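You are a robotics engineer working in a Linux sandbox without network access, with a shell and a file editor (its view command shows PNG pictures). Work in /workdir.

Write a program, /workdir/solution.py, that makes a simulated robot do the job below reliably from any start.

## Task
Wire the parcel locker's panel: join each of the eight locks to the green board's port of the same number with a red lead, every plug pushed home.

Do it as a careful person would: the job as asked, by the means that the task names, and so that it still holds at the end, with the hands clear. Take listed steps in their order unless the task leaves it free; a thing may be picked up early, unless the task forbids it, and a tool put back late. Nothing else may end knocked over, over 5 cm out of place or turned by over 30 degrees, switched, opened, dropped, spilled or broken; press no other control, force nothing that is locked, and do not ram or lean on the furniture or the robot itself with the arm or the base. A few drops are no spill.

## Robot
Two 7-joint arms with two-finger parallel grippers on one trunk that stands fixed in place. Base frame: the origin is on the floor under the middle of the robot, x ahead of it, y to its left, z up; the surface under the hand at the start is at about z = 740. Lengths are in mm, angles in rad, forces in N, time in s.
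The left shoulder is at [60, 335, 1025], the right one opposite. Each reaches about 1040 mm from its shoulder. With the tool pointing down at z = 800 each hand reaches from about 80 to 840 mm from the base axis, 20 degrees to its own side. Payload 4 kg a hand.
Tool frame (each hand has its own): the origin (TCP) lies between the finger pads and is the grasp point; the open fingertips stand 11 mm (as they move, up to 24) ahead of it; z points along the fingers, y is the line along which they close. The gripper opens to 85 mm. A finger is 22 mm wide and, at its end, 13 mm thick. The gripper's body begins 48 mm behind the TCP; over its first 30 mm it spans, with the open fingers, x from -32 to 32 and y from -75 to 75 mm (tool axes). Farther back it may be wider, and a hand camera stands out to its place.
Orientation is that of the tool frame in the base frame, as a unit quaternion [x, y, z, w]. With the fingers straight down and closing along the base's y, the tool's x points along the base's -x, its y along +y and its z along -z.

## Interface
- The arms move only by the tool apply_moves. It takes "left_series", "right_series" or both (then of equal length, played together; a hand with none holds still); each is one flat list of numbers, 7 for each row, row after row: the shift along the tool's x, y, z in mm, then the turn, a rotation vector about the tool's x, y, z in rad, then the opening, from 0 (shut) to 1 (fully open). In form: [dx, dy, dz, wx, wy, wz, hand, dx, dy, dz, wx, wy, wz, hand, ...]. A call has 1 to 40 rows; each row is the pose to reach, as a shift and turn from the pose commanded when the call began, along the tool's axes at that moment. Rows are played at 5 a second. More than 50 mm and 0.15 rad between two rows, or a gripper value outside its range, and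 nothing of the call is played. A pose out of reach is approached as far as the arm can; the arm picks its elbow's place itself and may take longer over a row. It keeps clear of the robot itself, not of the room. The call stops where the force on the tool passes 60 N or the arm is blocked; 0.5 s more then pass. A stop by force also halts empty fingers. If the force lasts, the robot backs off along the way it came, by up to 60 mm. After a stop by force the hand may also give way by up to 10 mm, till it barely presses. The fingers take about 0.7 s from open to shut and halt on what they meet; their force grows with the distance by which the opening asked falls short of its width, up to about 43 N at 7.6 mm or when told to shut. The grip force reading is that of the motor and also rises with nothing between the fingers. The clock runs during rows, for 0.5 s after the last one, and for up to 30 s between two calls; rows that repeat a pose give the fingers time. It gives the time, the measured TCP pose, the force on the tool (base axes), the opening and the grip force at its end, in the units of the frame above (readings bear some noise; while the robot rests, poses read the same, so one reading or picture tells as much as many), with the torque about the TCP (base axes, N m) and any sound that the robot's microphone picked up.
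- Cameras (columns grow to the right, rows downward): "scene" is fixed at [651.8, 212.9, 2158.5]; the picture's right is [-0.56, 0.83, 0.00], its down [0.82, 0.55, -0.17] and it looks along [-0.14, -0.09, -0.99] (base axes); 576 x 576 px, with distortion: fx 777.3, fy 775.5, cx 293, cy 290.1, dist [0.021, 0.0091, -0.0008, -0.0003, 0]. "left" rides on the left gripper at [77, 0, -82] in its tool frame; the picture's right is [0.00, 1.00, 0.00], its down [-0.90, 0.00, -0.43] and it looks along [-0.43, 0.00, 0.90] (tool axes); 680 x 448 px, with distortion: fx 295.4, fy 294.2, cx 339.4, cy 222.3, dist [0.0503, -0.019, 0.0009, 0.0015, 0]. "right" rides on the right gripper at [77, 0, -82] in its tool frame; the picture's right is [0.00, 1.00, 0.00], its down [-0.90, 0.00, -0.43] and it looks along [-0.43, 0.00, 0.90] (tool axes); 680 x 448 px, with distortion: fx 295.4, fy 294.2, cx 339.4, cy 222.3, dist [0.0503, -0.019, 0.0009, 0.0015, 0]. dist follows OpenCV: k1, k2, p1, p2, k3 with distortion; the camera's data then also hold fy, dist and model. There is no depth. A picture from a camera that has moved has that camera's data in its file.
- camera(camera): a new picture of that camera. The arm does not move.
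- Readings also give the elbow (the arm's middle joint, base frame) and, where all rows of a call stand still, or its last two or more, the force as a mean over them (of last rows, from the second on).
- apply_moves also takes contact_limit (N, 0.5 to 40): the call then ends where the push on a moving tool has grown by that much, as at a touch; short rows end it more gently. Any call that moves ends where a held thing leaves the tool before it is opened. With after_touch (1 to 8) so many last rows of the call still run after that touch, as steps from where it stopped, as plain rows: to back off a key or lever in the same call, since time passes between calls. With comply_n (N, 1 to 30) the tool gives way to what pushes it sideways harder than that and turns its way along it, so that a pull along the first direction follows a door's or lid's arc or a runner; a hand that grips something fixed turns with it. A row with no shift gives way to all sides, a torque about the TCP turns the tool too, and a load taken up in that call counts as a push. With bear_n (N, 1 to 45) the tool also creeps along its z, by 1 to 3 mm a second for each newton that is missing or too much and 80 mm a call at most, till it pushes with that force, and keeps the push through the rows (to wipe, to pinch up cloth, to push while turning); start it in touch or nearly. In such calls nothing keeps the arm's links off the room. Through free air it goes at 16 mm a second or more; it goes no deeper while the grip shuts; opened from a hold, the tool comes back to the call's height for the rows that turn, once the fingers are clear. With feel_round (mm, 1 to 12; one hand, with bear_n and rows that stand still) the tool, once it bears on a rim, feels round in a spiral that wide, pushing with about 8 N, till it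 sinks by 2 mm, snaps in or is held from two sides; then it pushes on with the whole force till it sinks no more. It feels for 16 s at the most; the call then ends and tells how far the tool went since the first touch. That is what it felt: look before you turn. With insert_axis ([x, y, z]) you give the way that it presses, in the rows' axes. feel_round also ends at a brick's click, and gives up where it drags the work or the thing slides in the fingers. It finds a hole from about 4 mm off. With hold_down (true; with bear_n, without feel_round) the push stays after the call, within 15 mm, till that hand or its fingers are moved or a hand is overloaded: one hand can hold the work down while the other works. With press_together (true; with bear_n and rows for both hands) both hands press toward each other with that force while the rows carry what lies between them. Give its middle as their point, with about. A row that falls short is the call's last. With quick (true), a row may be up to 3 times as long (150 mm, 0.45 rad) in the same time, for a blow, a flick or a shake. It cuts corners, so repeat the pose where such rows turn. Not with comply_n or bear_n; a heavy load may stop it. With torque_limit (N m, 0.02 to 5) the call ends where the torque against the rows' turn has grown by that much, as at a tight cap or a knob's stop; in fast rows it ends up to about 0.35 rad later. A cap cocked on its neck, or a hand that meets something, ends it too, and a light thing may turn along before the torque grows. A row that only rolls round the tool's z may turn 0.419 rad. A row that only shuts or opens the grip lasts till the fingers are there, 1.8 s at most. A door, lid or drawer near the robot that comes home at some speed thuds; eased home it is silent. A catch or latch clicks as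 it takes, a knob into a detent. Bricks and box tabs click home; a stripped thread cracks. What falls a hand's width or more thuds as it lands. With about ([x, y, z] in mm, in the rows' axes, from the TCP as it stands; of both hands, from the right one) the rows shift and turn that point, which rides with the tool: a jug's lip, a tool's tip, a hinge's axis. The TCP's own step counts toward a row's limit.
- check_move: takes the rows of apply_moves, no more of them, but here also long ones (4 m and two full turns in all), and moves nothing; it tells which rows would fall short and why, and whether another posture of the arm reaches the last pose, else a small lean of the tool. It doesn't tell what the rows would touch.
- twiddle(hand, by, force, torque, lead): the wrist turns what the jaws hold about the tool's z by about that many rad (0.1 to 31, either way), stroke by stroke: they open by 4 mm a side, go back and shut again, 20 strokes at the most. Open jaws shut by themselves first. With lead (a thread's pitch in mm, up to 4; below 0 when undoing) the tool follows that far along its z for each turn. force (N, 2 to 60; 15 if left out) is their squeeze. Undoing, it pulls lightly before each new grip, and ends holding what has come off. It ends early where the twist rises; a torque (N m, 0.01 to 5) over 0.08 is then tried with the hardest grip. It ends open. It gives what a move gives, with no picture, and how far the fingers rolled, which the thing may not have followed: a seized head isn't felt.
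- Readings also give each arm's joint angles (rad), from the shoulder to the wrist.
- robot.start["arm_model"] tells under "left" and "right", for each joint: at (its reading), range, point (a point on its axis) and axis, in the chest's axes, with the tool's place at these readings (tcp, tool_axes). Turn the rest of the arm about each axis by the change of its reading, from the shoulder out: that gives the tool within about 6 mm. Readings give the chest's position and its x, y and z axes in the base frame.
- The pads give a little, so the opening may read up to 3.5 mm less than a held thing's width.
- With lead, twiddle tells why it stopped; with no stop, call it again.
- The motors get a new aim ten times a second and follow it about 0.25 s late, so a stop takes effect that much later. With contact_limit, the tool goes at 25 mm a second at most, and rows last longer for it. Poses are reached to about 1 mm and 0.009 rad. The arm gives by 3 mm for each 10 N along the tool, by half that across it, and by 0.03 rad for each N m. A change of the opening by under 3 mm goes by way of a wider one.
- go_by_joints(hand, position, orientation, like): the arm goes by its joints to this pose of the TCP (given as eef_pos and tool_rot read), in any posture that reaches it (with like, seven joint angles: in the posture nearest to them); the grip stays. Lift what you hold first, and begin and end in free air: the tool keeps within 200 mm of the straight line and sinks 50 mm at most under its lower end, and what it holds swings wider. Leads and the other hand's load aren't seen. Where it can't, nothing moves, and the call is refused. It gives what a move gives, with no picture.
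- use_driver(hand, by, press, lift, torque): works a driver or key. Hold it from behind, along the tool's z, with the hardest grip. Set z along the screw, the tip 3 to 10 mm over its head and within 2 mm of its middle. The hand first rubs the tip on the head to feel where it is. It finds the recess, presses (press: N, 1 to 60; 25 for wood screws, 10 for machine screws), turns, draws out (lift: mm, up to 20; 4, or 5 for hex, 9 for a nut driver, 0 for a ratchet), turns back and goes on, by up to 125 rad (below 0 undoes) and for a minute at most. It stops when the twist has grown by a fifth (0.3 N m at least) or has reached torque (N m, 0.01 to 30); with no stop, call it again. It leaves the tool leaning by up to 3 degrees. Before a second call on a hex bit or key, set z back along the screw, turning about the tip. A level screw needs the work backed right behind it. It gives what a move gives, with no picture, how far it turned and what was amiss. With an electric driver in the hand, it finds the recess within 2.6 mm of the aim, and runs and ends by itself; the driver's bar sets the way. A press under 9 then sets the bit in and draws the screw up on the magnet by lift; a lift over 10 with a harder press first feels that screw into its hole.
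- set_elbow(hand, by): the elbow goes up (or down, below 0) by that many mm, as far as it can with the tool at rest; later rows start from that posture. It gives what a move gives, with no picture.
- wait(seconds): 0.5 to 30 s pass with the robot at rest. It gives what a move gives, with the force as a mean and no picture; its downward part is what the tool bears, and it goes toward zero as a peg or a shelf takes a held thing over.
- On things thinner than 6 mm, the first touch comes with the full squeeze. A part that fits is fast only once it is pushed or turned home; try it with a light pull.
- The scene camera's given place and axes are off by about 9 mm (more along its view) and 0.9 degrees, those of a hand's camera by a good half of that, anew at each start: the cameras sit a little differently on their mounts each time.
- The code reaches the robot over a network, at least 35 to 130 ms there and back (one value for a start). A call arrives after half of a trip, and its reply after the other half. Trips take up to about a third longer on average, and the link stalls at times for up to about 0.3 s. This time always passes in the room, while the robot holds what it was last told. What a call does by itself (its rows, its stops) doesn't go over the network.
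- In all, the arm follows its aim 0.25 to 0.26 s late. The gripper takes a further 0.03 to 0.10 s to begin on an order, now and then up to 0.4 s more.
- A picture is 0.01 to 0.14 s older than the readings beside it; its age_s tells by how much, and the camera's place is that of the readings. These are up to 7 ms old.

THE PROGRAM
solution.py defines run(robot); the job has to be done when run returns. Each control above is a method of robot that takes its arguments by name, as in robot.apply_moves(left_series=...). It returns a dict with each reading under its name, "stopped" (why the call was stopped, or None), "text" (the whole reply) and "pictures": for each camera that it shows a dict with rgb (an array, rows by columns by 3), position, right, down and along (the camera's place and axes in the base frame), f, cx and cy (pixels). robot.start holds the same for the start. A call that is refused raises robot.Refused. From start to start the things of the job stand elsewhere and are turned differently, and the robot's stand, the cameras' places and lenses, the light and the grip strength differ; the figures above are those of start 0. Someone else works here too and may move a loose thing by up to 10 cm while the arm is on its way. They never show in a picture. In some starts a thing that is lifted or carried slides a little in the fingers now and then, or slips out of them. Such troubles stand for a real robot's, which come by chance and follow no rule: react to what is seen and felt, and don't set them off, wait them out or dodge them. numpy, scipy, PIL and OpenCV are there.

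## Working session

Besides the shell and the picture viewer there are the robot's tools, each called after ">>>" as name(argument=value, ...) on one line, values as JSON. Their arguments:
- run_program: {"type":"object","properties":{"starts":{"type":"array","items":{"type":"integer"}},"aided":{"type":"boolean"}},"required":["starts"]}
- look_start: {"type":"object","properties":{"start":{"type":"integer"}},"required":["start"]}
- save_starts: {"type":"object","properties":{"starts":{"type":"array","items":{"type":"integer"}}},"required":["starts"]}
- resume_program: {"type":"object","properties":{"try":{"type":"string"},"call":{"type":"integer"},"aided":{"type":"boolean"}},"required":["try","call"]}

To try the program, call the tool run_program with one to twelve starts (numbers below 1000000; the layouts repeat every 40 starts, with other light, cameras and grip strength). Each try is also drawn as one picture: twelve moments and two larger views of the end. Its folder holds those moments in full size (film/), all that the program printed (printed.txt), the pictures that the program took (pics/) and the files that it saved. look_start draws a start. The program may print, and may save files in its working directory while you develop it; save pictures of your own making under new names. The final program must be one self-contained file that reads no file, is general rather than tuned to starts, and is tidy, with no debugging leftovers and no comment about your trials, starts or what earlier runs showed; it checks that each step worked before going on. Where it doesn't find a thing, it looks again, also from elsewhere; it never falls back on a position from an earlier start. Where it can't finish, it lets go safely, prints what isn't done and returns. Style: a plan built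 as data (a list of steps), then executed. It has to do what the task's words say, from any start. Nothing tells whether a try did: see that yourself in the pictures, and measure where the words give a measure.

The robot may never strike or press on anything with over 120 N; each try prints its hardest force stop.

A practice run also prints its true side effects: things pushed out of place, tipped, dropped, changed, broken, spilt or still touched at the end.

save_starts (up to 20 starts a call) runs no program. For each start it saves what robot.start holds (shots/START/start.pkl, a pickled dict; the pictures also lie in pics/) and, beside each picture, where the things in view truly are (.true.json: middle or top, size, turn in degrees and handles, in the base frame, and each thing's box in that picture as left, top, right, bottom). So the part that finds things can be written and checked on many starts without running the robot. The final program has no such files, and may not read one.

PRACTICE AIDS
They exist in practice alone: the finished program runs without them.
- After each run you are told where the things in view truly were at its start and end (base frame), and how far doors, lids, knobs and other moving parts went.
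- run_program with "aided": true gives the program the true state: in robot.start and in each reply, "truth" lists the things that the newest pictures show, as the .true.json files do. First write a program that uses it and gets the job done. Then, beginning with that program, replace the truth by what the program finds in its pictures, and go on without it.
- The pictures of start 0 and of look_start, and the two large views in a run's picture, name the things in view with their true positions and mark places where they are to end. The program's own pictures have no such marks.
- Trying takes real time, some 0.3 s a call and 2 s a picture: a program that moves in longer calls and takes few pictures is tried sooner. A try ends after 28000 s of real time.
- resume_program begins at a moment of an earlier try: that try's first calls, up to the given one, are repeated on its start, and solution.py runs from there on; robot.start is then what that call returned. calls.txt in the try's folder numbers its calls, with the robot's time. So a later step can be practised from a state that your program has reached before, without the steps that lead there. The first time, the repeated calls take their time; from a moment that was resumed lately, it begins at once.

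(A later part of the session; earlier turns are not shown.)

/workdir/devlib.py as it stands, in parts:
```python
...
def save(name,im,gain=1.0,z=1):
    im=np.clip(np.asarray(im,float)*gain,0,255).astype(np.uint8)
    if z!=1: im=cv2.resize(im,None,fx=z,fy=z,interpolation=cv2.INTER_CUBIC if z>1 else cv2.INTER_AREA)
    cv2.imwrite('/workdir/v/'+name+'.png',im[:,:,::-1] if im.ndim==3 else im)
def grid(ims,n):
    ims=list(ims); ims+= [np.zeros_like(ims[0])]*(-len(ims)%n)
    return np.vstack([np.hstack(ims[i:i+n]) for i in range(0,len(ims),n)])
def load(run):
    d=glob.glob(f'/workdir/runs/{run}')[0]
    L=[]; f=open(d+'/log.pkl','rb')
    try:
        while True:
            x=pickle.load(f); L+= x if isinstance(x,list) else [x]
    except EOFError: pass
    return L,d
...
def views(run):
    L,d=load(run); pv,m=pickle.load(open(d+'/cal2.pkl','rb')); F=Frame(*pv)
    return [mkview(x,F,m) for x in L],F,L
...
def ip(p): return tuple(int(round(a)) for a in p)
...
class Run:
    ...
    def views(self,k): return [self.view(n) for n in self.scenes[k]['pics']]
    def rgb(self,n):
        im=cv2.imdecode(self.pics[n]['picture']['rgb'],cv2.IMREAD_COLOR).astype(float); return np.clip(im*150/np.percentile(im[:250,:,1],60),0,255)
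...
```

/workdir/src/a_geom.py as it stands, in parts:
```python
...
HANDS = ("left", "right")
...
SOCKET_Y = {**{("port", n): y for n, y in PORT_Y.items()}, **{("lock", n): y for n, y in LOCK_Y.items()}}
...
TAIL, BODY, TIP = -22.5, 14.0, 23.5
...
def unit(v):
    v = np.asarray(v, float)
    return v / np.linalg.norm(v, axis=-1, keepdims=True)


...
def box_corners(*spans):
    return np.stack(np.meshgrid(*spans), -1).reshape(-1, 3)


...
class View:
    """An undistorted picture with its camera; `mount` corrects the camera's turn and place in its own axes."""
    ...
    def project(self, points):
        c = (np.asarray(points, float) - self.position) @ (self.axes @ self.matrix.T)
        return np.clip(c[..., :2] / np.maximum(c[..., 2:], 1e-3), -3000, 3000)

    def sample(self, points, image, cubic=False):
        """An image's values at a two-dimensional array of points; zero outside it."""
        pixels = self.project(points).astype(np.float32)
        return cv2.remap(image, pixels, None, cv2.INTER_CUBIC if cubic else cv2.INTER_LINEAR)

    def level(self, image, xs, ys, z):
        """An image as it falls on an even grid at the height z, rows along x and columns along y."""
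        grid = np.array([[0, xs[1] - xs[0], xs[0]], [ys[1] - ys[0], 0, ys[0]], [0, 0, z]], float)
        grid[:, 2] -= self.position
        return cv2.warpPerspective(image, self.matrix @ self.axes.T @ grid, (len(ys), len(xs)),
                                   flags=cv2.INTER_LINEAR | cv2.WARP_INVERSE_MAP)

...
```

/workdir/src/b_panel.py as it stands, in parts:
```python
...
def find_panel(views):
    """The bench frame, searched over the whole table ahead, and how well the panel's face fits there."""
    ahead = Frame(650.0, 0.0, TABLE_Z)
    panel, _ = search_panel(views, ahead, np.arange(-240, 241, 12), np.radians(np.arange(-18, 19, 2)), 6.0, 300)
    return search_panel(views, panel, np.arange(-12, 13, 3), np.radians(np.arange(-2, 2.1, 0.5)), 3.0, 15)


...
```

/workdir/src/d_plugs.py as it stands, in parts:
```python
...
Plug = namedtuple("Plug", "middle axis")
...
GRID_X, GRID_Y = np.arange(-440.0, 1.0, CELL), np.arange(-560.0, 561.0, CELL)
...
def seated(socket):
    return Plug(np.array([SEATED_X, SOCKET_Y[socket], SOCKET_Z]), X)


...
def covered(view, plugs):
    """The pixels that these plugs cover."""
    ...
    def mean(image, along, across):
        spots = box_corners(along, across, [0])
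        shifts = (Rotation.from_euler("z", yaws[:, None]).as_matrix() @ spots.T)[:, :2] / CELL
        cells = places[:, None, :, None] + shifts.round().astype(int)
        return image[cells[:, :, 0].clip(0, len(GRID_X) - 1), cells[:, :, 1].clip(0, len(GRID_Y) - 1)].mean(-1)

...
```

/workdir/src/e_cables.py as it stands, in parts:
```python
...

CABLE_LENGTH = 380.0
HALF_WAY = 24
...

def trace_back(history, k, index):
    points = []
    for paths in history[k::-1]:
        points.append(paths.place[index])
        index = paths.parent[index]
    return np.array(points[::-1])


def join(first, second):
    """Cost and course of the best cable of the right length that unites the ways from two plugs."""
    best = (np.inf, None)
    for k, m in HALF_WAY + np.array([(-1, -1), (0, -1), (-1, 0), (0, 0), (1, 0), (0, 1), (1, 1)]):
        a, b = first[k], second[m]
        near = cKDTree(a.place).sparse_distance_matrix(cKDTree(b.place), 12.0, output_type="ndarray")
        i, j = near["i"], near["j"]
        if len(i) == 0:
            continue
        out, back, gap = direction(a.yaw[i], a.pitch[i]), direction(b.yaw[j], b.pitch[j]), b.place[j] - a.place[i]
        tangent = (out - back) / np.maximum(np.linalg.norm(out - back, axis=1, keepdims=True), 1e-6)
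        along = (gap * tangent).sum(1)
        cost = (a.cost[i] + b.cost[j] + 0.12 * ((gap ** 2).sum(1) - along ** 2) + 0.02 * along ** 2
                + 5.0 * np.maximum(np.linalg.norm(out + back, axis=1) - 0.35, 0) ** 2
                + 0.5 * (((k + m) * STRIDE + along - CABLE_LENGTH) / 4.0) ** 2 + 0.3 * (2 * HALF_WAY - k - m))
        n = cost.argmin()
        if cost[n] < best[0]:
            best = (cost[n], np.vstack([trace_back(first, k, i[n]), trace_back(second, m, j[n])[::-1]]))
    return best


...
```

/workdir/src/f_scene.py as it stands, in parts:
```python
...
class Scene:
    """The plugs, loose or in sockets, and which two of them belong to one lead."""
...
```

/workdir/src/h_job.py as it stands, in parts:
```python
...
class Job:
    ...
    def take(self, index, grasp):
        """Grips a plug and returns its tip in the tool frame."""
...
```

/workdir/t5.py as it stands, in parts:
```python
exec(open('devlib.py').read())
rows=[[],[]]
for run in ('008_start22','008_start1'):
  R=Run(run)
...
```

```bash
cd /workdir && cat > t6.py <<'E'
exec(open('devlib.py').read())
R=Run('008_start1'); V=R.views(20); 
ims=[]
for s in [('lock',3),('lock',6),('lock',2),('port',4)]:
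    row=[]
    c=seated(s).middle
    vs=sorted(V,key=lambda v:np.linalg.norm(v.position-c))[:4]
    for v in vs:
        xs=np.arange(15,-75,-0.3); ys=np.arange(c[1]+45,c[1]-45,-0.3)
        im=v.level(v.rgb,xs,ys,36)*150/np.median(v.rgb[...,1]); im=np.ascontiguousarray(np.clip(im,0,255).astype(np.uint8))
        for x in (0,-28,-36.5): cv2.line(im,(110,int((15-x)/.3)),(120,int((15-x)/.3)),(255,255,0),1)
        cv2.putText(im,'%d %s'%(v.n,np.round(v.position).astype(int)),(2,290),0,0.45,(255,255,0),1)
        row.append(im)
    ims+=row
save('a',grid(ims,4),1.3)
E
python3 t6.py; sed -n '/^TAKE c481/,$p' runs/008_start1/dev.txt | cut -c1-170
```

```text
TAKE c481 13 [-110.3  221.2    7. ] hd -53 pitch -1 cost 9.6 left yaw 283 tilt 6 shift -10.0 side 2 open 30
  pic 220 left
  c484 t=1006.8 l [-115.1  231.6   48.3] e [-1.  -0.3 -0.9] r [-1  6 -1] F [-0.1  0.2  1.4] o 29.6 0.2 
  c485 t=1009.1 l [-115.5  232.    25. ] e [0. 0. 0.] r [0 0 0] F [ 0.  -1.2  1.9] o 29.6 0.1 stopped in row 7 (left hand): the force on the tool changed  q [ 0.3  0.9  0
  c486 t=1010.8 l [-115.3  231.8   25.7] e [ 0.2 -0.2  0.7] r [ 1 -1  2] F [1.6 0.5 3.3] o 12.7 42.7 
INSERT ('port', 1) [-10.2   0.   20.8] [-99.5   0.   10.3]
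  c487 t=1012.2 l [-115.   231.5   81.8] e [ 0.5 -0.5  0.1] r [0 0 0] F [ 0.2  0.2 -0.3] o 12.7 42.5 
  pic 221 left
  c489 t=1016.0 l [-39.8 121.3  55.6] e [-0.1  2.3 -0.1] r [ 4 -5  4] F [-1.5  3.9 -0.2] o 12.7 42.9 
  c490 t=1016.8 l [-38.3 119.7  55.6] e [ 0.4  3.1 -0. ] r [ 6 -1  6] F [-1.6  4.2 -0.9] o 12.7 42.3 
  pic 222 left
  c492 t=1019.9 l [-28.2 117.9  54.7] e [0. 0. 0.] r [0 0 0] F [-1.9  3.  -0.6] o 12.7 42.3 stopped in row 11 (left hand): the force on the tool changed q [ 0.7  1.2  1.1
   >> ['heard: snap']
  c493 t=1020.8 l [-28.5 118.   54.3] e [ 0.2  0.1 -0.4] r [ 4 -5  6] F [-0.7  4.  -1. ] o 12.7 42.7 
  c494 t=1023.6 l [-29.2 119.6 124.1] e [-0.5  1.7 -0.9] r [ 4 -5 -2] F [-1.7  5.4 -2.5] o 22.9 0.0 
SCENE 20 c506 pics 223..230 ends 16 dt 11 FILLDIFF {('lock', 3)} P8-L8 13/60 ; P7-L7 15/42 ; P6-14(-17,-236,39|-7) 30/48 ; P5-L5 16/42 ; P4-13(-41,200,6|44) 19/11 ; P3-15
END real 2182
```

View /workdir/v/a.png

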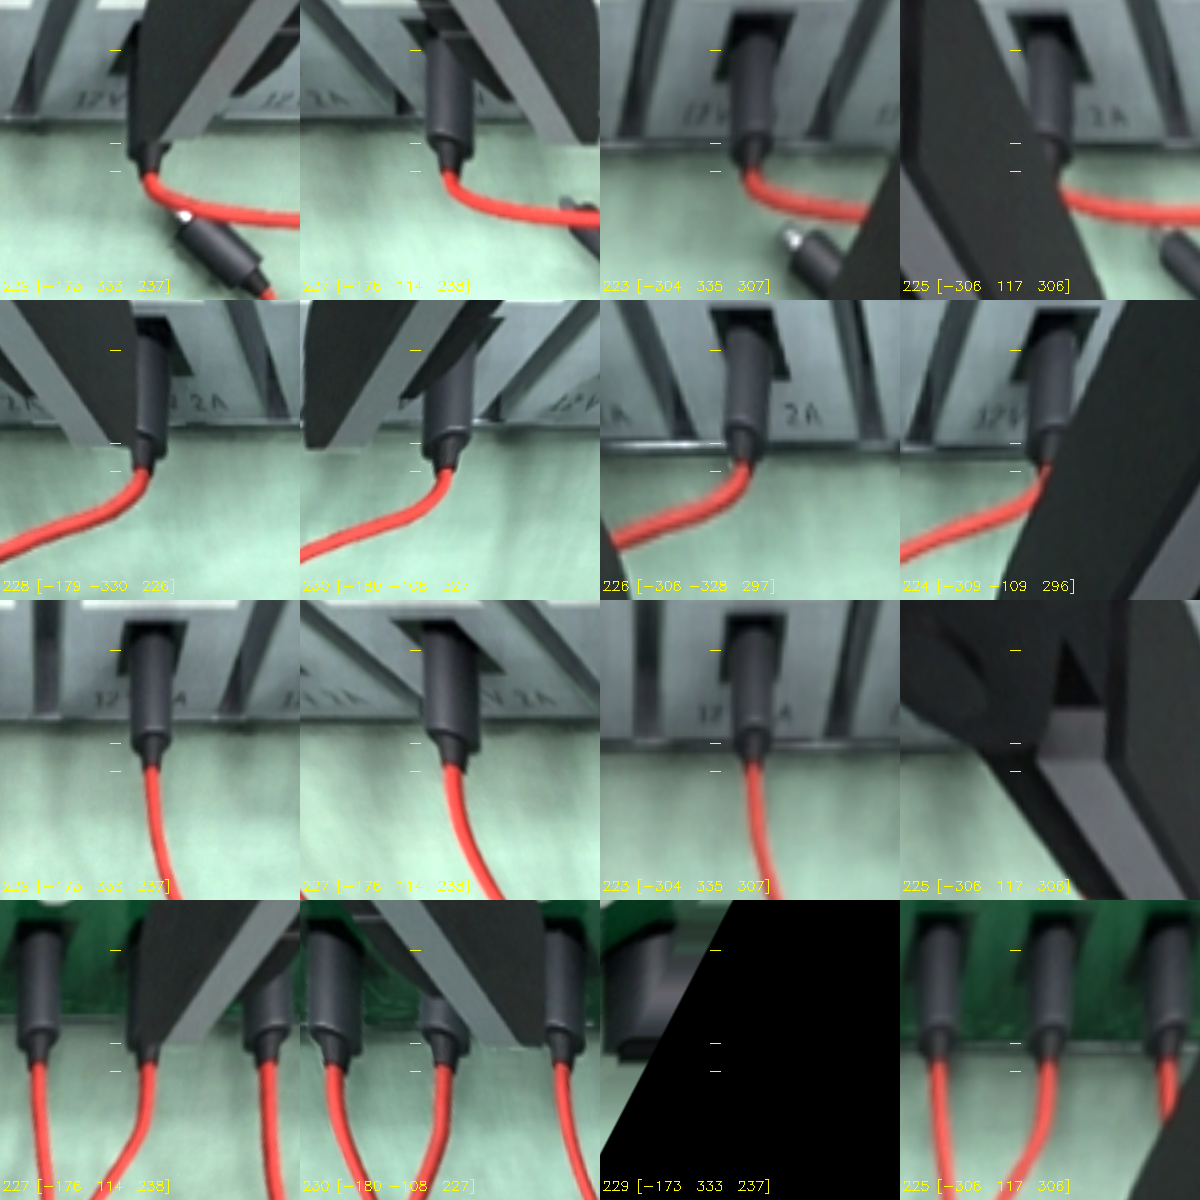

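```bash
cd /workdir && cat > t6.py <<'E'
exec(open('devlib.py').read())
def seating(views, socket):
    outs = np.arange(-9.0, 17.0, 0.5)
    tail = seated(socket).middle + TAIL * X
    total = np.zeros((len(outs), 2))
    for view in views:
        ray = unit(tail - view.position)
        shift = 2.0 * ray[0] / np.hypot(*ray[1:])
        red, _, seen = view.sample((tail + (shift - outs)[:, None] * X)[None], view.shades)[0].T
        total += np.c_[np.minimum(red / 0.7, 1), seen] * (300 / np.linalg.norm(tail - view.position)) ** 2
    profile = total[:, 0] / (total[:, 1] + 0.05)
    edge = np.correlate(profile, np.r_[[-1 / 7] * 7, 0, [1 / 7] * 7], "same")[7:-7]
    return outs[7:-7][edge.argmax()], edge.max(), total[:,1].min()
for run,ks in (('008_start1',[1,4,8,10,14,19,20]),('008_start22',[2,6,10,12,16,26])):
    R=Run(run)
    for k in ks:
        V=R.views(k); f=R.scenes[k]['filled']
        print(k,' '.join('%s%s%d:%.1f/%.2f'%('*' if s in f else '',s[0][0],s[1],*seating(V,s)[:2]) for s in SOCKET_Y))
print([round(seating(V,s)[2],1) for s in SOCKET_Y])
import cProfile,pstats
V=R.views(6)
cProfile.run("S=Scene(V,R.scenes[6]['filled'],None)",'/tmp/p'); pstats.Stats('/tmp/p').sort_stats('cumtime').print_stats(16)
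E
python3 t6.py | cut -c1-260; python3 -c "import cv2;print(cv2.__version__,cv2.getNumThreads())"
```

```text
1 p1:-5.5/0.00 p2:-5.5/0.00 p3:-5.5/0.00 p4:-5.5/0.00 p5:-5.5/0.00 p6:-5.5/0.00 p7:-5.5/0.00 p8:-5.5/0.00 l1:-5.5/0.00 l2:-5.5/0.00 l3:-5.5/0.00 l4:-5.5/0.00 *l5:-1.5/0.88 l6:-5.5/0.00 l7:-5.5/0.00 l8:-5.5/0.00
4 p1:-5.5/0.00 p2:-5.5/0.00 p3:-5.5/0.00 *p4:-1.0/0.85 *p5:-1.5/0.79 p6:-5.5/0.00 p7:-5.5/0.00 p8:-5.5/0.00 l1:-5.5/0.00 l2:-5.5/0.00 l3:-5.5/0.00 *l4:-1.0/0.88 *l5:-1.5/0.88 l6:-5.5/0.00 l7:-5.5/0.00 l8:-5.5/0.00
8 p1:-5.5/0.00 p2:-5.5/0.00 *p3:-1.5/0.87 *p4:0.0/0.48 *p5:-1.5/0.81 *p6:-1.5/0.84 p7:-5.5/0.00 p8:-5.5/0.00 l1:-5.5/0.00 l2:-5.5/0.00 l3:-5.5/0.00 l4:-5.5/0.00 *l5:-0.5/0.89 *l6:-1.5/0.87 l7:-5.5/0.00 l8:-5.5/0.00
10 p1:-5.5/0.00 p2:-5.5/0.00 *p3:-1.0/0.84 *p4:0.0/0.52 *p5:-1.5/0.83 *p6:-1.0/0.85 *p7:-0.5/0.86 p8:-5.5/0.00 l1:-5.5/0.00 l2:-5.5/0.00 *l3:-1.0/0.85 l4:-5.5/0.00 *l5:-0.5/0.89 *l6:0.0/0.39 l7:-5.5/0.00 l8:-5.5/0.00
14 p1:-5.5/0.00 *p2:-1.0/0.88 *p3:-1.5/0.86 *p4:-0.5/0.62 *p5:-1.5/0.83 *p6:-1.5/0.85 *p7:-1.0/0.89 p8:-5.5/0.00 l1:-5.5/0.00 *l2:-1.0/0.88 *l3:-1.0/0.87 l4:-5.5/0.00 *l5:-0.5/0.89 l6:0.0/0.41 *l7:-1.0/0.88 *l8:-1.5/0.87
19 p1:-5.5/0.00 *p2:-1.0/0.89 *p3:-1.0/0.86 *p4:-0.5/0.52 *p5:-1.5/0.77 *p6:-1.0/0.85 *p7:-1.0/0.88 *p8:-1.5/0.88 *l1:-1.5/0.88 *l2:-1.0/0.86 *l3:-1.0/0.82 l4:-5.5/0.00 *l5:-0.5/0.89 l6:-0.5/0.50 *l7:-1.0/0.90 *l8:-1.5/0.88
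20 *p1:-1.0/0.88 *p2:-1.0/0.88 *p3:-1.5/0.85 *p4:0.0/0.64 *p5:-1.5/0.81 *p6:-1.5/0.85 *p7:-1.0/0.88 *p8:-1.5/0.89 *l1:-1.5/0.87 *l2:-1.0/0.85 *l3:1.0/0.86 l4:12.5/0.63 *l5:-0.5/0.89 l6:-0.5/0.64 *l7:-1.5/0.89 *l8:-1.5/0.88
2 p1:-5.5/0.00 p2:-5.5/0.00 p3:-5.5/0.00 *p4:-1.5/0.78 p5:-5.5/0.00 p6:-5.5/0.00 p7:-5.5/0.00 p8:-5.5/0.00 l1:-5.5/0.00 l2:-5.5/0.00 l3:-5.5/0.00 *l4:-1.5/0.88 l5:-5.5/0.00 l6:-5.5/0.00 l7:-5.5/0.00 l8:-5.5/0.00
6 p1:-5.5/0.00 p2:-5.5/0.00 *p3:-1.0/0.87 *p4:-1.5/0.67 *p5:-1.0/0.77 p6:-5.5/0.00 p7:-5.5/0.00 p8:-5.5/0.00 l1:-5.5/0.00 l2:-5.5/0.00 l3:-5.5/0.00 *l4:-5.5/0.00 *l5:-1.0/0.85 l6:-5.5/0.00 l7:-5.5/0.00 l8:-5.5/0.00
10 p1:-5.5/0.00 p2:-5.5/0.00 *p3:-1.0/0.86 *p4:-1.0/0.75 *p5:-1.5/0.78 *p6:-1.0/0.86 p7:-5.5/0.00 p8:-5.5/0.00 l1:-5.5/0.00 *l2:-1.5/0.87 *l3:-1.0/0.82 l4:-5.5/0.00 *l5:-1.0/0.85 *l6:-0.5/0.82 l7:-5.5/0.00 l8:-5.5/0.00
12 p1:-5.5/0.00 *p2:-1.5/0.86 *p3:-1.0/0.86 *p4:0.0/0.77 *p5:-1.5/0.77 *p6:-1.0/0.84 p7:-5.5/0.00 p8:-5.5/0.00 l1:-5.5/0.00 *l2:-1.5/0.87 *l3:-1.0/0.82 l4:-5.5/0.00 *l5:-1.0/0.86 *l6:-1.0/0.85 l7:-5.5/0.00 l8:-5.5/0.00
16 *p1:-1.5/0.88 *p2:-1.0/0.87 *p3:-1.0/0.86 *p4:-0.5/0.79 *p5:-1.5/0.74 *p6:-1.0/0.83 *p7:-1.5/0.84 p8:-5.5/0.00 *l1:0.5/0.70 *l2:-1.5/0.86 *l3:-1.5/0.81 l4:-5.5/0.00 *l5:-1.5/0.85 *l6:-1.0/0.81 *l7:-1.5/0.86 l8:-5.5/0.00
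26 *p1:-1.5/0.88 *p2:-1.5/0.84 *p3:-1.5/0.84 *p4:-0.5/0.78 *p5:-1.5/0.73 *p6:-1.0/0.85 *p7:-1.0/0.83 p8:-5.5/0.00 *l1:0.0/0.72 *l2:-1.5/0.86 *l3:-1.5/0.80 l4:-5.5/0.00 *l5:-1.0/0.83 *l6:-1.0/0.76 *l7:-1.0/0.86 l8:-5.5/0.00
[np.float64(4.0), np.float64(4.0), np.float64(3.3), np.float64(2.4), np.float64(1.2), np.float64(3.2), np.float64(3.9), np.float64(3.9), np.float64(2.7), np.float64(3.3), np.float64(2.5), np.float64(3.3), np.float64(3.2), np.float64(2.2), np.float64(3.2), np.f
Mon Dec 21 10:14:24 2026    /tmp/p

         728519 function calls (721890 primitive calls) in 12.683 seconds

   Ordered by: cumulative time
   List reduced from 218 to 16 due to restriction <16>

   ncalls  tottime  percall  cumtime  percall filename:lineno(function)
        1    0.000    0.000   12.685   12.685 {built-in method builtins.exec}
        1    0.001    0.001   12.685   12.685 <string>:1(<module>)
        1    0.002    0.002   12.684   12.684 /workdir/src/f_scene.py:27(__init__)
        2    0.666    0.333    6.635    3.317 /workdir/src/e_cables.py:15(__init__)
       81    0.515    0.006    5.876    0.073 {built-in method builtins.sum}
      648    0.048    0.000    5.353    0.008 /workdir/src/a_geom.py:105(level)
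      702    0.008    0.000    5.310    0.008 /workdir/src/e_cables.py:26(<genexpr>)
      648    5.291    0.008    5.291    0.008 {warpPerspective}
        1    0.002    0.002    2.518    2.518 /workdir/src/d_plugs.py:155(find_plugs)
       16    0.596    0.037    2.361    0.148 /workdir/src/e_cables.py:35(follow)
       13    0.042    0.003    1.708    0.131 /workdir/src/d_plugs.py:68(fit_plug)
      583    0.218    0.000    1.474    0.003 /workdir/src/d_plugs.py:57(plug_misses)
      120    0.432    0.004    1.062    0.009 /workdir/src/e_cables.py:69(join)
     1432    0.816    0.001    0.947    0.001 /workdir/src/a_geom.py:44(direction)
     3098    0.354    0.000    0.893    0.000 /workdir/src/d_plugs.py:35(facing)
      816    0.560    0.001    0.801    0.001 /workdir/src/e_cables.py:30(miss)


4.12.0 2
```

```bash
cd /workdir && cp -r src src_v1 && python3 - <<'E'
import re
p='src/e_cables.py'; s=open(p).read()
a=s.index('CABLE_LENGTH = 380.0'); b=s.index('def trace_back')
new='''CABLE_LENGTH, CABLE_RADIUS = 380.0, 2.0
HALF_WAY = 24
STRIDE = CABLE_LENGTH / 2 / HALF_WAY
Paths = namedtuple("Paths", "place yaw pitch turn cost parent")


class RedSpace:
    """For each place over the table, how much the pictures speak against a cable being there."""

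    def __init__(self, views, plugs):
        xs, ys, zs = np.arange(GRID_X[0], 12.0), np.arange(GRID_Y[0], GRID_Y[-1]), np.arange(-2.0, 69.0, 2.0)
        self.low, self.cell = (xs[0], ys[0], zs[0]), (1.0, 1.0, 2.0)
        fine, level = 0.6, 24.0
        wide_x, wide_y = np.arange(xs[0] - 50, xs[-1] + 70, fine), np.arange(ys[0] - 50, ys[-1] + 50, fine)
        votes = np.zeros((len(zs), len(xs), len(ys)), np.uint16)
        for view in views:
            red = np.clip(view.shades[..., 0] / 0.7, 0, 1)
            seen = view.clear * np.maximum(red, 1 - 0.85 * covered(view, plugs))
            flat = view.level((15 * np.dstack([seen * (1 - red), seen]) + 0.5).astype(np.uint8), wide_x, wide_y, level)
            flat[[0, -1]] = flat[:, [0, -1]] = 0
            flat, (x, y, height) = flat.view(np.uint16)[..., 0], view.position
            for k, z in enumerate(zs):
                scale = (height - level) / (height - z)
                rows = ((x + scale * (xs - x) - wide_x[0]) / fine + 0.5).astype(int)
                columns = ((y + scale * (ys - y) - wide_y[0]) / fine + 0.5).astype(int)
                votes[k] += flat.take(rows, 0, mode="clip").take(columns, 1, mode="clip")
        miss, seen = np.arange(65536, dtype=np.uint16).view(np.uint8).reshape(-1, 2).T / 15
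        self.costs = np.minimum(miss * 2.5 / np.maximum(seen, 2.5) + 0.6 * np.maximum(1.3 - seen, 0), 2.5).astype(np.float32)
        votes[[0, -1]] = votes[:, [0, -1]] = votes[..., [0, -1]] = np.array([22, 22], np.uint8).view(np.uint16)[0]
        self.votes = votes

    def miss(self, x, y, z):
        x, y, z = (np.clip((v - low) / cell + 0.5, 0, size - 1).astype(np.int32)
                   for v, low, cell, size in zip((x, y, z), self.low, self.cell, np.roll(self.votes.shape, -1).tolist()))
        return self.costs.take(self.votes.take((z * self.votes.shape[1] + x) * self.votes.shape[2] + y))


def follow(space, plug, strides=HALF_WAY + 1, width=260):
    """The likeliest ways of a plug's cable, stride by stride, to a little past its middle."""
    turns, dips = np.radians(np.arange(-35, 36, 5)), np.radians(np.arange(-12, 13, 6))
    starts = plug.middle + TAIL * plug.axis + box_corners([0], [-1.5, 0, 1.5], [-2, 0, 2])
    zero = np.zeros(len(starts))
    history = [Paths(starts, zero + np.arctan2(-plug.axis[1], -plug.axis[0]), zero - np.arcsin(plug.axis[2]),
                     zero, zero, zero.astype(int))]
    for k in range(strides):
        last = history[-1]
        yaw, pitch = last.yaw[:, None] + turns, last.pitch[:, None] + dips
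        level = STRIDE * np.cos(pitch)[:, :, None]
        step = level * np.cos(yaw)[:, None], level * np.sin(yaw)[:, None], STRIDE * np.sin(pitch)[:, :, None]
        start = last.place.T[..., None, None]
        height = start[2] + step[2]
        loose = np.interp(CABLE_LENGTH / 2 - k * STRIDE, [25, 70], [0.2, 0.12])
        cost = (sum(space.miss(*(a + share * b for a, b in zip(start, step))) for share in (0.5, 1.0))
                + (last.cost[:, None] + 0.3 * ((turns - 0.6 * last.turn[:, None]) / loose) ** 2)[:, None]
                + (0.15 * (dips / 0.105) ** 2 + 0.5 * pitch ** 2)[:, :, None]
                + 0.004 * np.minimum(height, 20) + 0.2 * np.maximum(1 - height, 0))
        order = np.argpartition(cost, min(12 * width, cost.size - 1), axis=None)[:12 * width]
        order = order[np.argsort(cost.take(order))]
        parent, dip, turn = np.unravel_index(order, cost.shape)
        yaw, pitch = yaw[parent, turn], pitch[parent, dip]
        place = last.place[parent] + np.c_[step[0].take(order), step[1].take(order), step[2][parent, dip]]
        key = np.c_[place / [2.5, 2.5, 3.5], yaw / 0.17, pitch / 0.25].round().astype(int) @ 1024 ** np.arange(5)
        keep = np.sort(np.unique(key, return_index=True)[1])[:width]
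        history.append(Paths(*(a[keep] for a in (place, yaw, pitch, turns[turn], cost.take(order), parent))))
    return history


'''
s=s[:a]+new+s[b:]
s=s.replace('''    best = (np.inf, None)
    for k, m in HALF_WAY''','''    best = (np.inf, None)
    if np.linalg.norm(first[0].place[0] - second[0].place[0]) > CABLE_LENGTH:
        return best
    for k, m in HALF_WAY''')
open(p,'w').write(s)
E
cat > t6.py <<'E'
exec(open('devlib.py').read())
R=Run('008_start22'); V=R.views(12); s=R.scenes[12]
plugs=[Plug(*e[0]) for e in s['ends']]
t=time.time(); sp=RedSpace(V,plugs); print(time.time()-t)
t=time.time(); W=[follow(sp,p) for p in plugs]; print(time.time()-t)
t=time.time(); C={(i,j):join(W[i],W[j])[0] for i in range(16) for j in range(i+1,16)}; print(time.time()-t)
print([(l[0],round(l[2],1),round(C[l[0]],1)) for l in s['leads']])
E
python3 t6.py
```

```text
0.5792539119720459
1.0909254550933838
0.7012686729431152
[((12, 14), np.float64(13.0), np.float64(12.7)), ((10, 11), np.float64(13.2), np.float64(14.7)), ((9, 13), np.float64(12.7), np.float64(13.7)), ((4, 8), np.float64(14.3), np.float64(14.3)), ((3, 7), np.float64(15.3), np.float64(16.0)), ((2, 15), np.float64(33.3), np.float64(33.7)), ((1, 6), np.float64(15.6), np.float64(16.6)), ((0, 5), np.float64(14.5), np.float64(15.4))]
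```

```bash
cd /workdir && cat > t6.py <<'E'
exec(open('devlib.py').read())
for run,ks in (('008_start1',[3,4,14]),('008_start22',[1,4,16])):
    R=Run(run)
    for k in ks:
        s=R.scenes[k]
        for l in s['leads']:
            so=[s['ends'][i][1] for i in l[0]]
            if any(so) and l[1] is not None:
                print(k,[x and x[0][0]+str(x[1]) for x in so],' '.join('%.0f'%z for z in l[1][::2,2]),'| xmin %.0f'%l[1][:,0].min())
sc=[]
for st in range(30):
    S=pickle.load(open(f'shots/{st}/start.pkl','rb'))
    t=time.time(); p,score=find_panel([View(S['pictures'][h]) for h in HANDS]); sc.append(round(score,2))
print(sc,time.time()-t)
E
python3 t6.py | cut -c1-400
```

```text
3 ['p5', 'l5'] 38 38 35 31 28 25 20 16 13 9 6 3 2 3 5 8 11 15 18 21 24 28 31 34 36 | xmin -197
3 ['p4', None] 36 34 31 28 24 21 18 15 12 10 8 5 3 2 2 2 2 2 2 2 2 2 3 5 7 7 | xmin -240
4 ['p5', 'l5'] 38 38 35 30 27 24 21 17 14 11 7 3 1 2 4 7 11 14 17 20 24 28 33 36 36 | xmin -197
4 ['p4', 'l4'] 36 36 33 28 24 20 18 15 11 8 5 3 1 3 5 7 10 13 16 20 23 26 29 33 36 | xmin -197
14 ['l8', None] 36 36 33 29 26 23 19 15 14 11 8 6 5 6 7 6 5 4 2 2 3 4 6 9 11 | xmin -231
14 ['p7', 'l7'] 36 34 31 29 26 24 21 19 17 15 11 8 5 3 3 3 5 7 8 12 16 21 27 33 36 36 | xmin -180
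14 ['p6', None] 38 35 30 22 15 7 4 7 15 25 35 46 56 60 62 63 62 59 55 53 51 50 49 46 42 41 | xmin -171
14 ['p5', 'l5'] 36 36 34 30 25 23 20 17 14 11 7 4 1 2 2 4 7 9 12 17 20 24 28 33 36 36 | xmin -196
14 ['p4', None] 36 36 33 29 26 23 20 16 13 10 6 4 2 3 5 7 10 11 12 12 9 3 2 5 7 | xmin -189
14 ['p3', 'l3'] 36 36 34 30 27 25 24 21 19 17 15 11 8 9 11 12 14 15 18 21 25 28 33 36 36 | xmin -184
14 ['p2', 'l2'] 36 36 33 29 27 25 23 20 18 16 15 13 11 9 11 13 14 16 18 21 24 27 29 32 33 34 | xmin -183
1 ['l4', None] 36 34 31 28 24 21 18 15 13 11 10 8 7 8 9 8 7 5 4 3 2 2 3 4 5 | xmin -217
4 ['p5', 'l5'] 36 36 31 26 21 16 12 9 6 3 2 2 2 3 6 10 13 15 17 20 24 27 31 34 36 | xmin -197
4 ['p4', 'l4'] 38 36 33 30 26 22 19 16 13 9 6 3 2 4 7 10 14 15 17 21 24 28 29 33 36 | xmin -197
16 ['p7', 'l7'] 36 34 31 28 25 22 19 17 15 11 8 6 6 6 8 10 13 15 18 21 24 27 29 33 36 | xmin -181
16 ['p6', 'l6'] 36 34 31 29 26 23 20 18 15 12 9 5 2 1 2 4 6 10 13 16 20 24 28 31 34 36 | xmin -190
16 ['p5', 'l5'] 36 36 33 27 21 18 13 9 6 3 3 3 3 2 2 4 6 8 11 15 17 22 28 31 34 36 | xmin -197
16 ['p4', None] 36 33 31 29 26 23 20 15 12 11 11 9 6 4 2 3 4 7 9 12 14 16 15 11 10 | xmin -179
16 ['p3', 'l3'] 36 34 29 22 17 12 9 8 6 6 6 6 6 8 9 11 14 18 21 25 29 31 32 33 33 | xmin -182
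16 ['p2', 'l2'] 36 36 33 29 26 23 18 13 8 5 2 2 2 3 5 7 11 13 15 20 24 27 31 34 36 | xmin -179
16 ['p1', 'l1'] 36 36 34 34 34 34 34 34 34 34 33 29 26 27 27 27 27 27 27 27 27 27 29 32 34 | xmin -170
[np.float64(0.74), np.float64(0.64), np.float64(0.65), np.float64(0.65), np.float64(0.76), np.float64(0.86), np.float64(0.64), np.float64(0.78), np.float64(0.83), np.float64(0.73), np.float64(0.74), np.float64(0.77), np.float64(0.63), np.float64(0.8), np.float64(0.82), np.float64(0.84), np.float64(0.64), np.float64(0.85), np.float64(0.8), np.float64(0.68), np.float64(0.68), np.float64(0.91), np.fl
```

```bash
cd /workdir && cat > t6.py <<'E'
exec(open('devlib.py').read())
for run,ks in (('008_start22',[0,1,2]),('008_start1',[0,1,2])):
    R=Run(run)
    for k in ks:
        s=R.scenes[k]; L=[l for l in s['leads'] if l[1] is not None and not any(s['ends'][i][1] for i in l[0])]
        for a in range(len(L)):
            for b in range(a+1,len(L)):
                A,B=L[a][1],L[b][1]; d=np.linalg.norm(A[:,None,:2]-B[None,:,:2],axis=-1); i,j=np.nonzero(d<6)
                if len(i): print(run,k,A[[0,-1],1].round(),B[[0,-1],1].round(),'dz',(A[i,2]-B[j,2]).round(1),'zA',A[i,2].mean().round(1),'zB',B[j,2].mean().round(1))
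# red over the held plug
for run in ('008_start1','008_start22'):
    R=Run(run); out=[]
    for h in [x for x in R.L if x['kind']=='held']:
        v=R.view(h['next']); pos,ax=v.tool; m,a=h['held']
        pts=pos+(m+np.arange(-12,22,1.0)[:,None,None]*a+np.array([-2.5,0,2.5])[:,None]*Y)@ax.T
        r=v.sample(pts,v.shades); out.append('%s%d:%.2f/%.1f'%(h['socket'][0][0],h['socket'][1],r[...,0].max(),r[...,0].mean(1).sum()))
    print(' '.join(out))
E
python3 t6.py | cut -c1-400
```

```text
008_start22 0 [-37. -89.] [-154. -129.] dz [-4.1 -4.3 -4.1 -4.4 -4.3 -4.6 -6.6 -5.6 -5.7 -6.6  1.6  2.3  1.4  3.   4.7  4.5  4.7] zA 3.4 zB 5.0
008_start22 0 [136. 175.] [187. 140.] dz [ 1.5  1.6 -0.1 -0.5 -1.6 -2.8] zA 3.2 zB 3.5
008_start22 1 [-37. -89.] [-155. -129.] dz [-2.9 -2.7 -3.  -2.8 -3.2 -3.  -2.3 -3.3 -3.1 -2.2 -3.2  4.8  4.7  4.5  3.5  4.1  4.3] zA 4.1 zB 4.4
008_start22 1 [175. 136.] [187. 140.] dz [-3.4 -2.4 -1.3 -0.3  3.8  2.8] zA 3.0 zB 3.1
008_start22 2 [-37. -88.] [-153. -129.] dz [-4.3 -4.4 -4.2 -4.5 -4.4 -4.7 -4.5 -5.9 -4.8 -4.6 -4.9 -5.9 -4.8  4.1  4.8  4.6  3.7  4.3  4.5] zA 3.0 zB 4.8
008_start22 2 [136. 174.] [188. 140.] dz [ 1.9  1.3  0.7 -1.7 -1.9 -2. ] zA 3.5 zB 3.8
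008_start1 0 [-277. -232.] [-305. -352.] dz [-5.4 -4.4] zA 1.0 zB 5.9
008_start1 1 [-232. -277.] [-354. -305.] dz [-4.4 -4.6] zA 2.7 zB 7.2
008_start1 2 [-232. -277.] [-305. -353.] dz [-1.4 -3.3] zA 2.5 zB 4.9
l5:0.00/0.0 p5:0.00/0.0 p4:0.00/0.0 l4:0.00/0.0 l3:0.66/3.1 l6:0.00/0.0 p6:0.00/0.0 p3:0.00/0.0 l3:0.00/0.0 p7:0.00/0.0 l7:0.00/0.0 p2:0.00/0.0 l2:0.00/0.0 l8:0.00/0.0 p8:0.00/0.0 l1:0.00/0.0 p1:0.20/0.2
l4:0.00/0.0 p4:0.00/0.0 l5:0.00/0.0 p5:0.00/0.0 p3:0.00/0.0 l3:0.37/1.6 l3:0.00/0.0 p6:0.00/0.0 l6:0.00/0.0 l2:0.03/0.0 p2:0.00/0.0 p2:0.03/0.0 p7:0.00/0.0 l7:0.00/0.0 p1:0.00/0.0 l1:0.00/0.0
```

```bash
cd /workdir && cat > t6.py <<'E'
exec(open('devlib.py').read())
ims=[]
for run in ('008_start1','008_start22'):
    R=Run(run); out=[]
    for h in [x for x in R.L if x['kind']=='held']:
        v=R.view(h['next']); pos,ax=v.tool; m,a=h['held']
        pts=pos+(m+np.arange(-14,21,1.0)[:,None,None]*a+np.array([-2.,0,2.])[:,None]*Y)@ax.T
        r=v.sample(pts,cv2.GaussianBlur(v.rgb,(0,0),1.0)).mean(1); q=(r[:,0]+6)/(r[:,1]+6)
        out.append('%s%d:%.2f@%d'%(h['socket'][0][0],h['socket'][1],q.max(),q.argmax()-14))
        im=np.ascontiguousarray(R.rgb(h['next'])[190:400,280:400].astype(np.uint8))
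        for p in v.project(pts[[0,-1],1]): cv2.circle(im,ip(p-[280,190]),1,(255,255,0),-1)
        cv2.putText(im,out[-1],(2,12),0,0.4,(255,255,0),1); ims.append(im)
    print(' '.join(out))
save('a',grid(ims,12),1.3,1.3)
E
python3 t6.py | cut -c1-400
```

```text
l5:0.93@-13 p5:0.94@-11 p4:0.98@-13 l4:0.99@-14 l3:2.34@-4 l6:0.94@0 p6:0.93@-11 p3:1.00@-11 l3:0.98@-13 p7:0.96@-13 l7:0.93@-1 p2:0.98@3 l2:0.97@2 l8:0.95@-12 p8:0.93@16 l1:0.97@-13 p1:1.65@20
l4:0.95@-11 p4:0.92@-6 l5:0.93@-11 p5:0.95@-12 p3:0.96@-11 l3:2.00@1 l3:0.95@-12 p6:0.93@-8 l6:0.94@-14 l2:0.93@-10 p2:0.94@4 p2:0.96@-14 p7:0.94@-12 l7:0.93@-9 p1:0.94@-13 l1:0.92@-14
```

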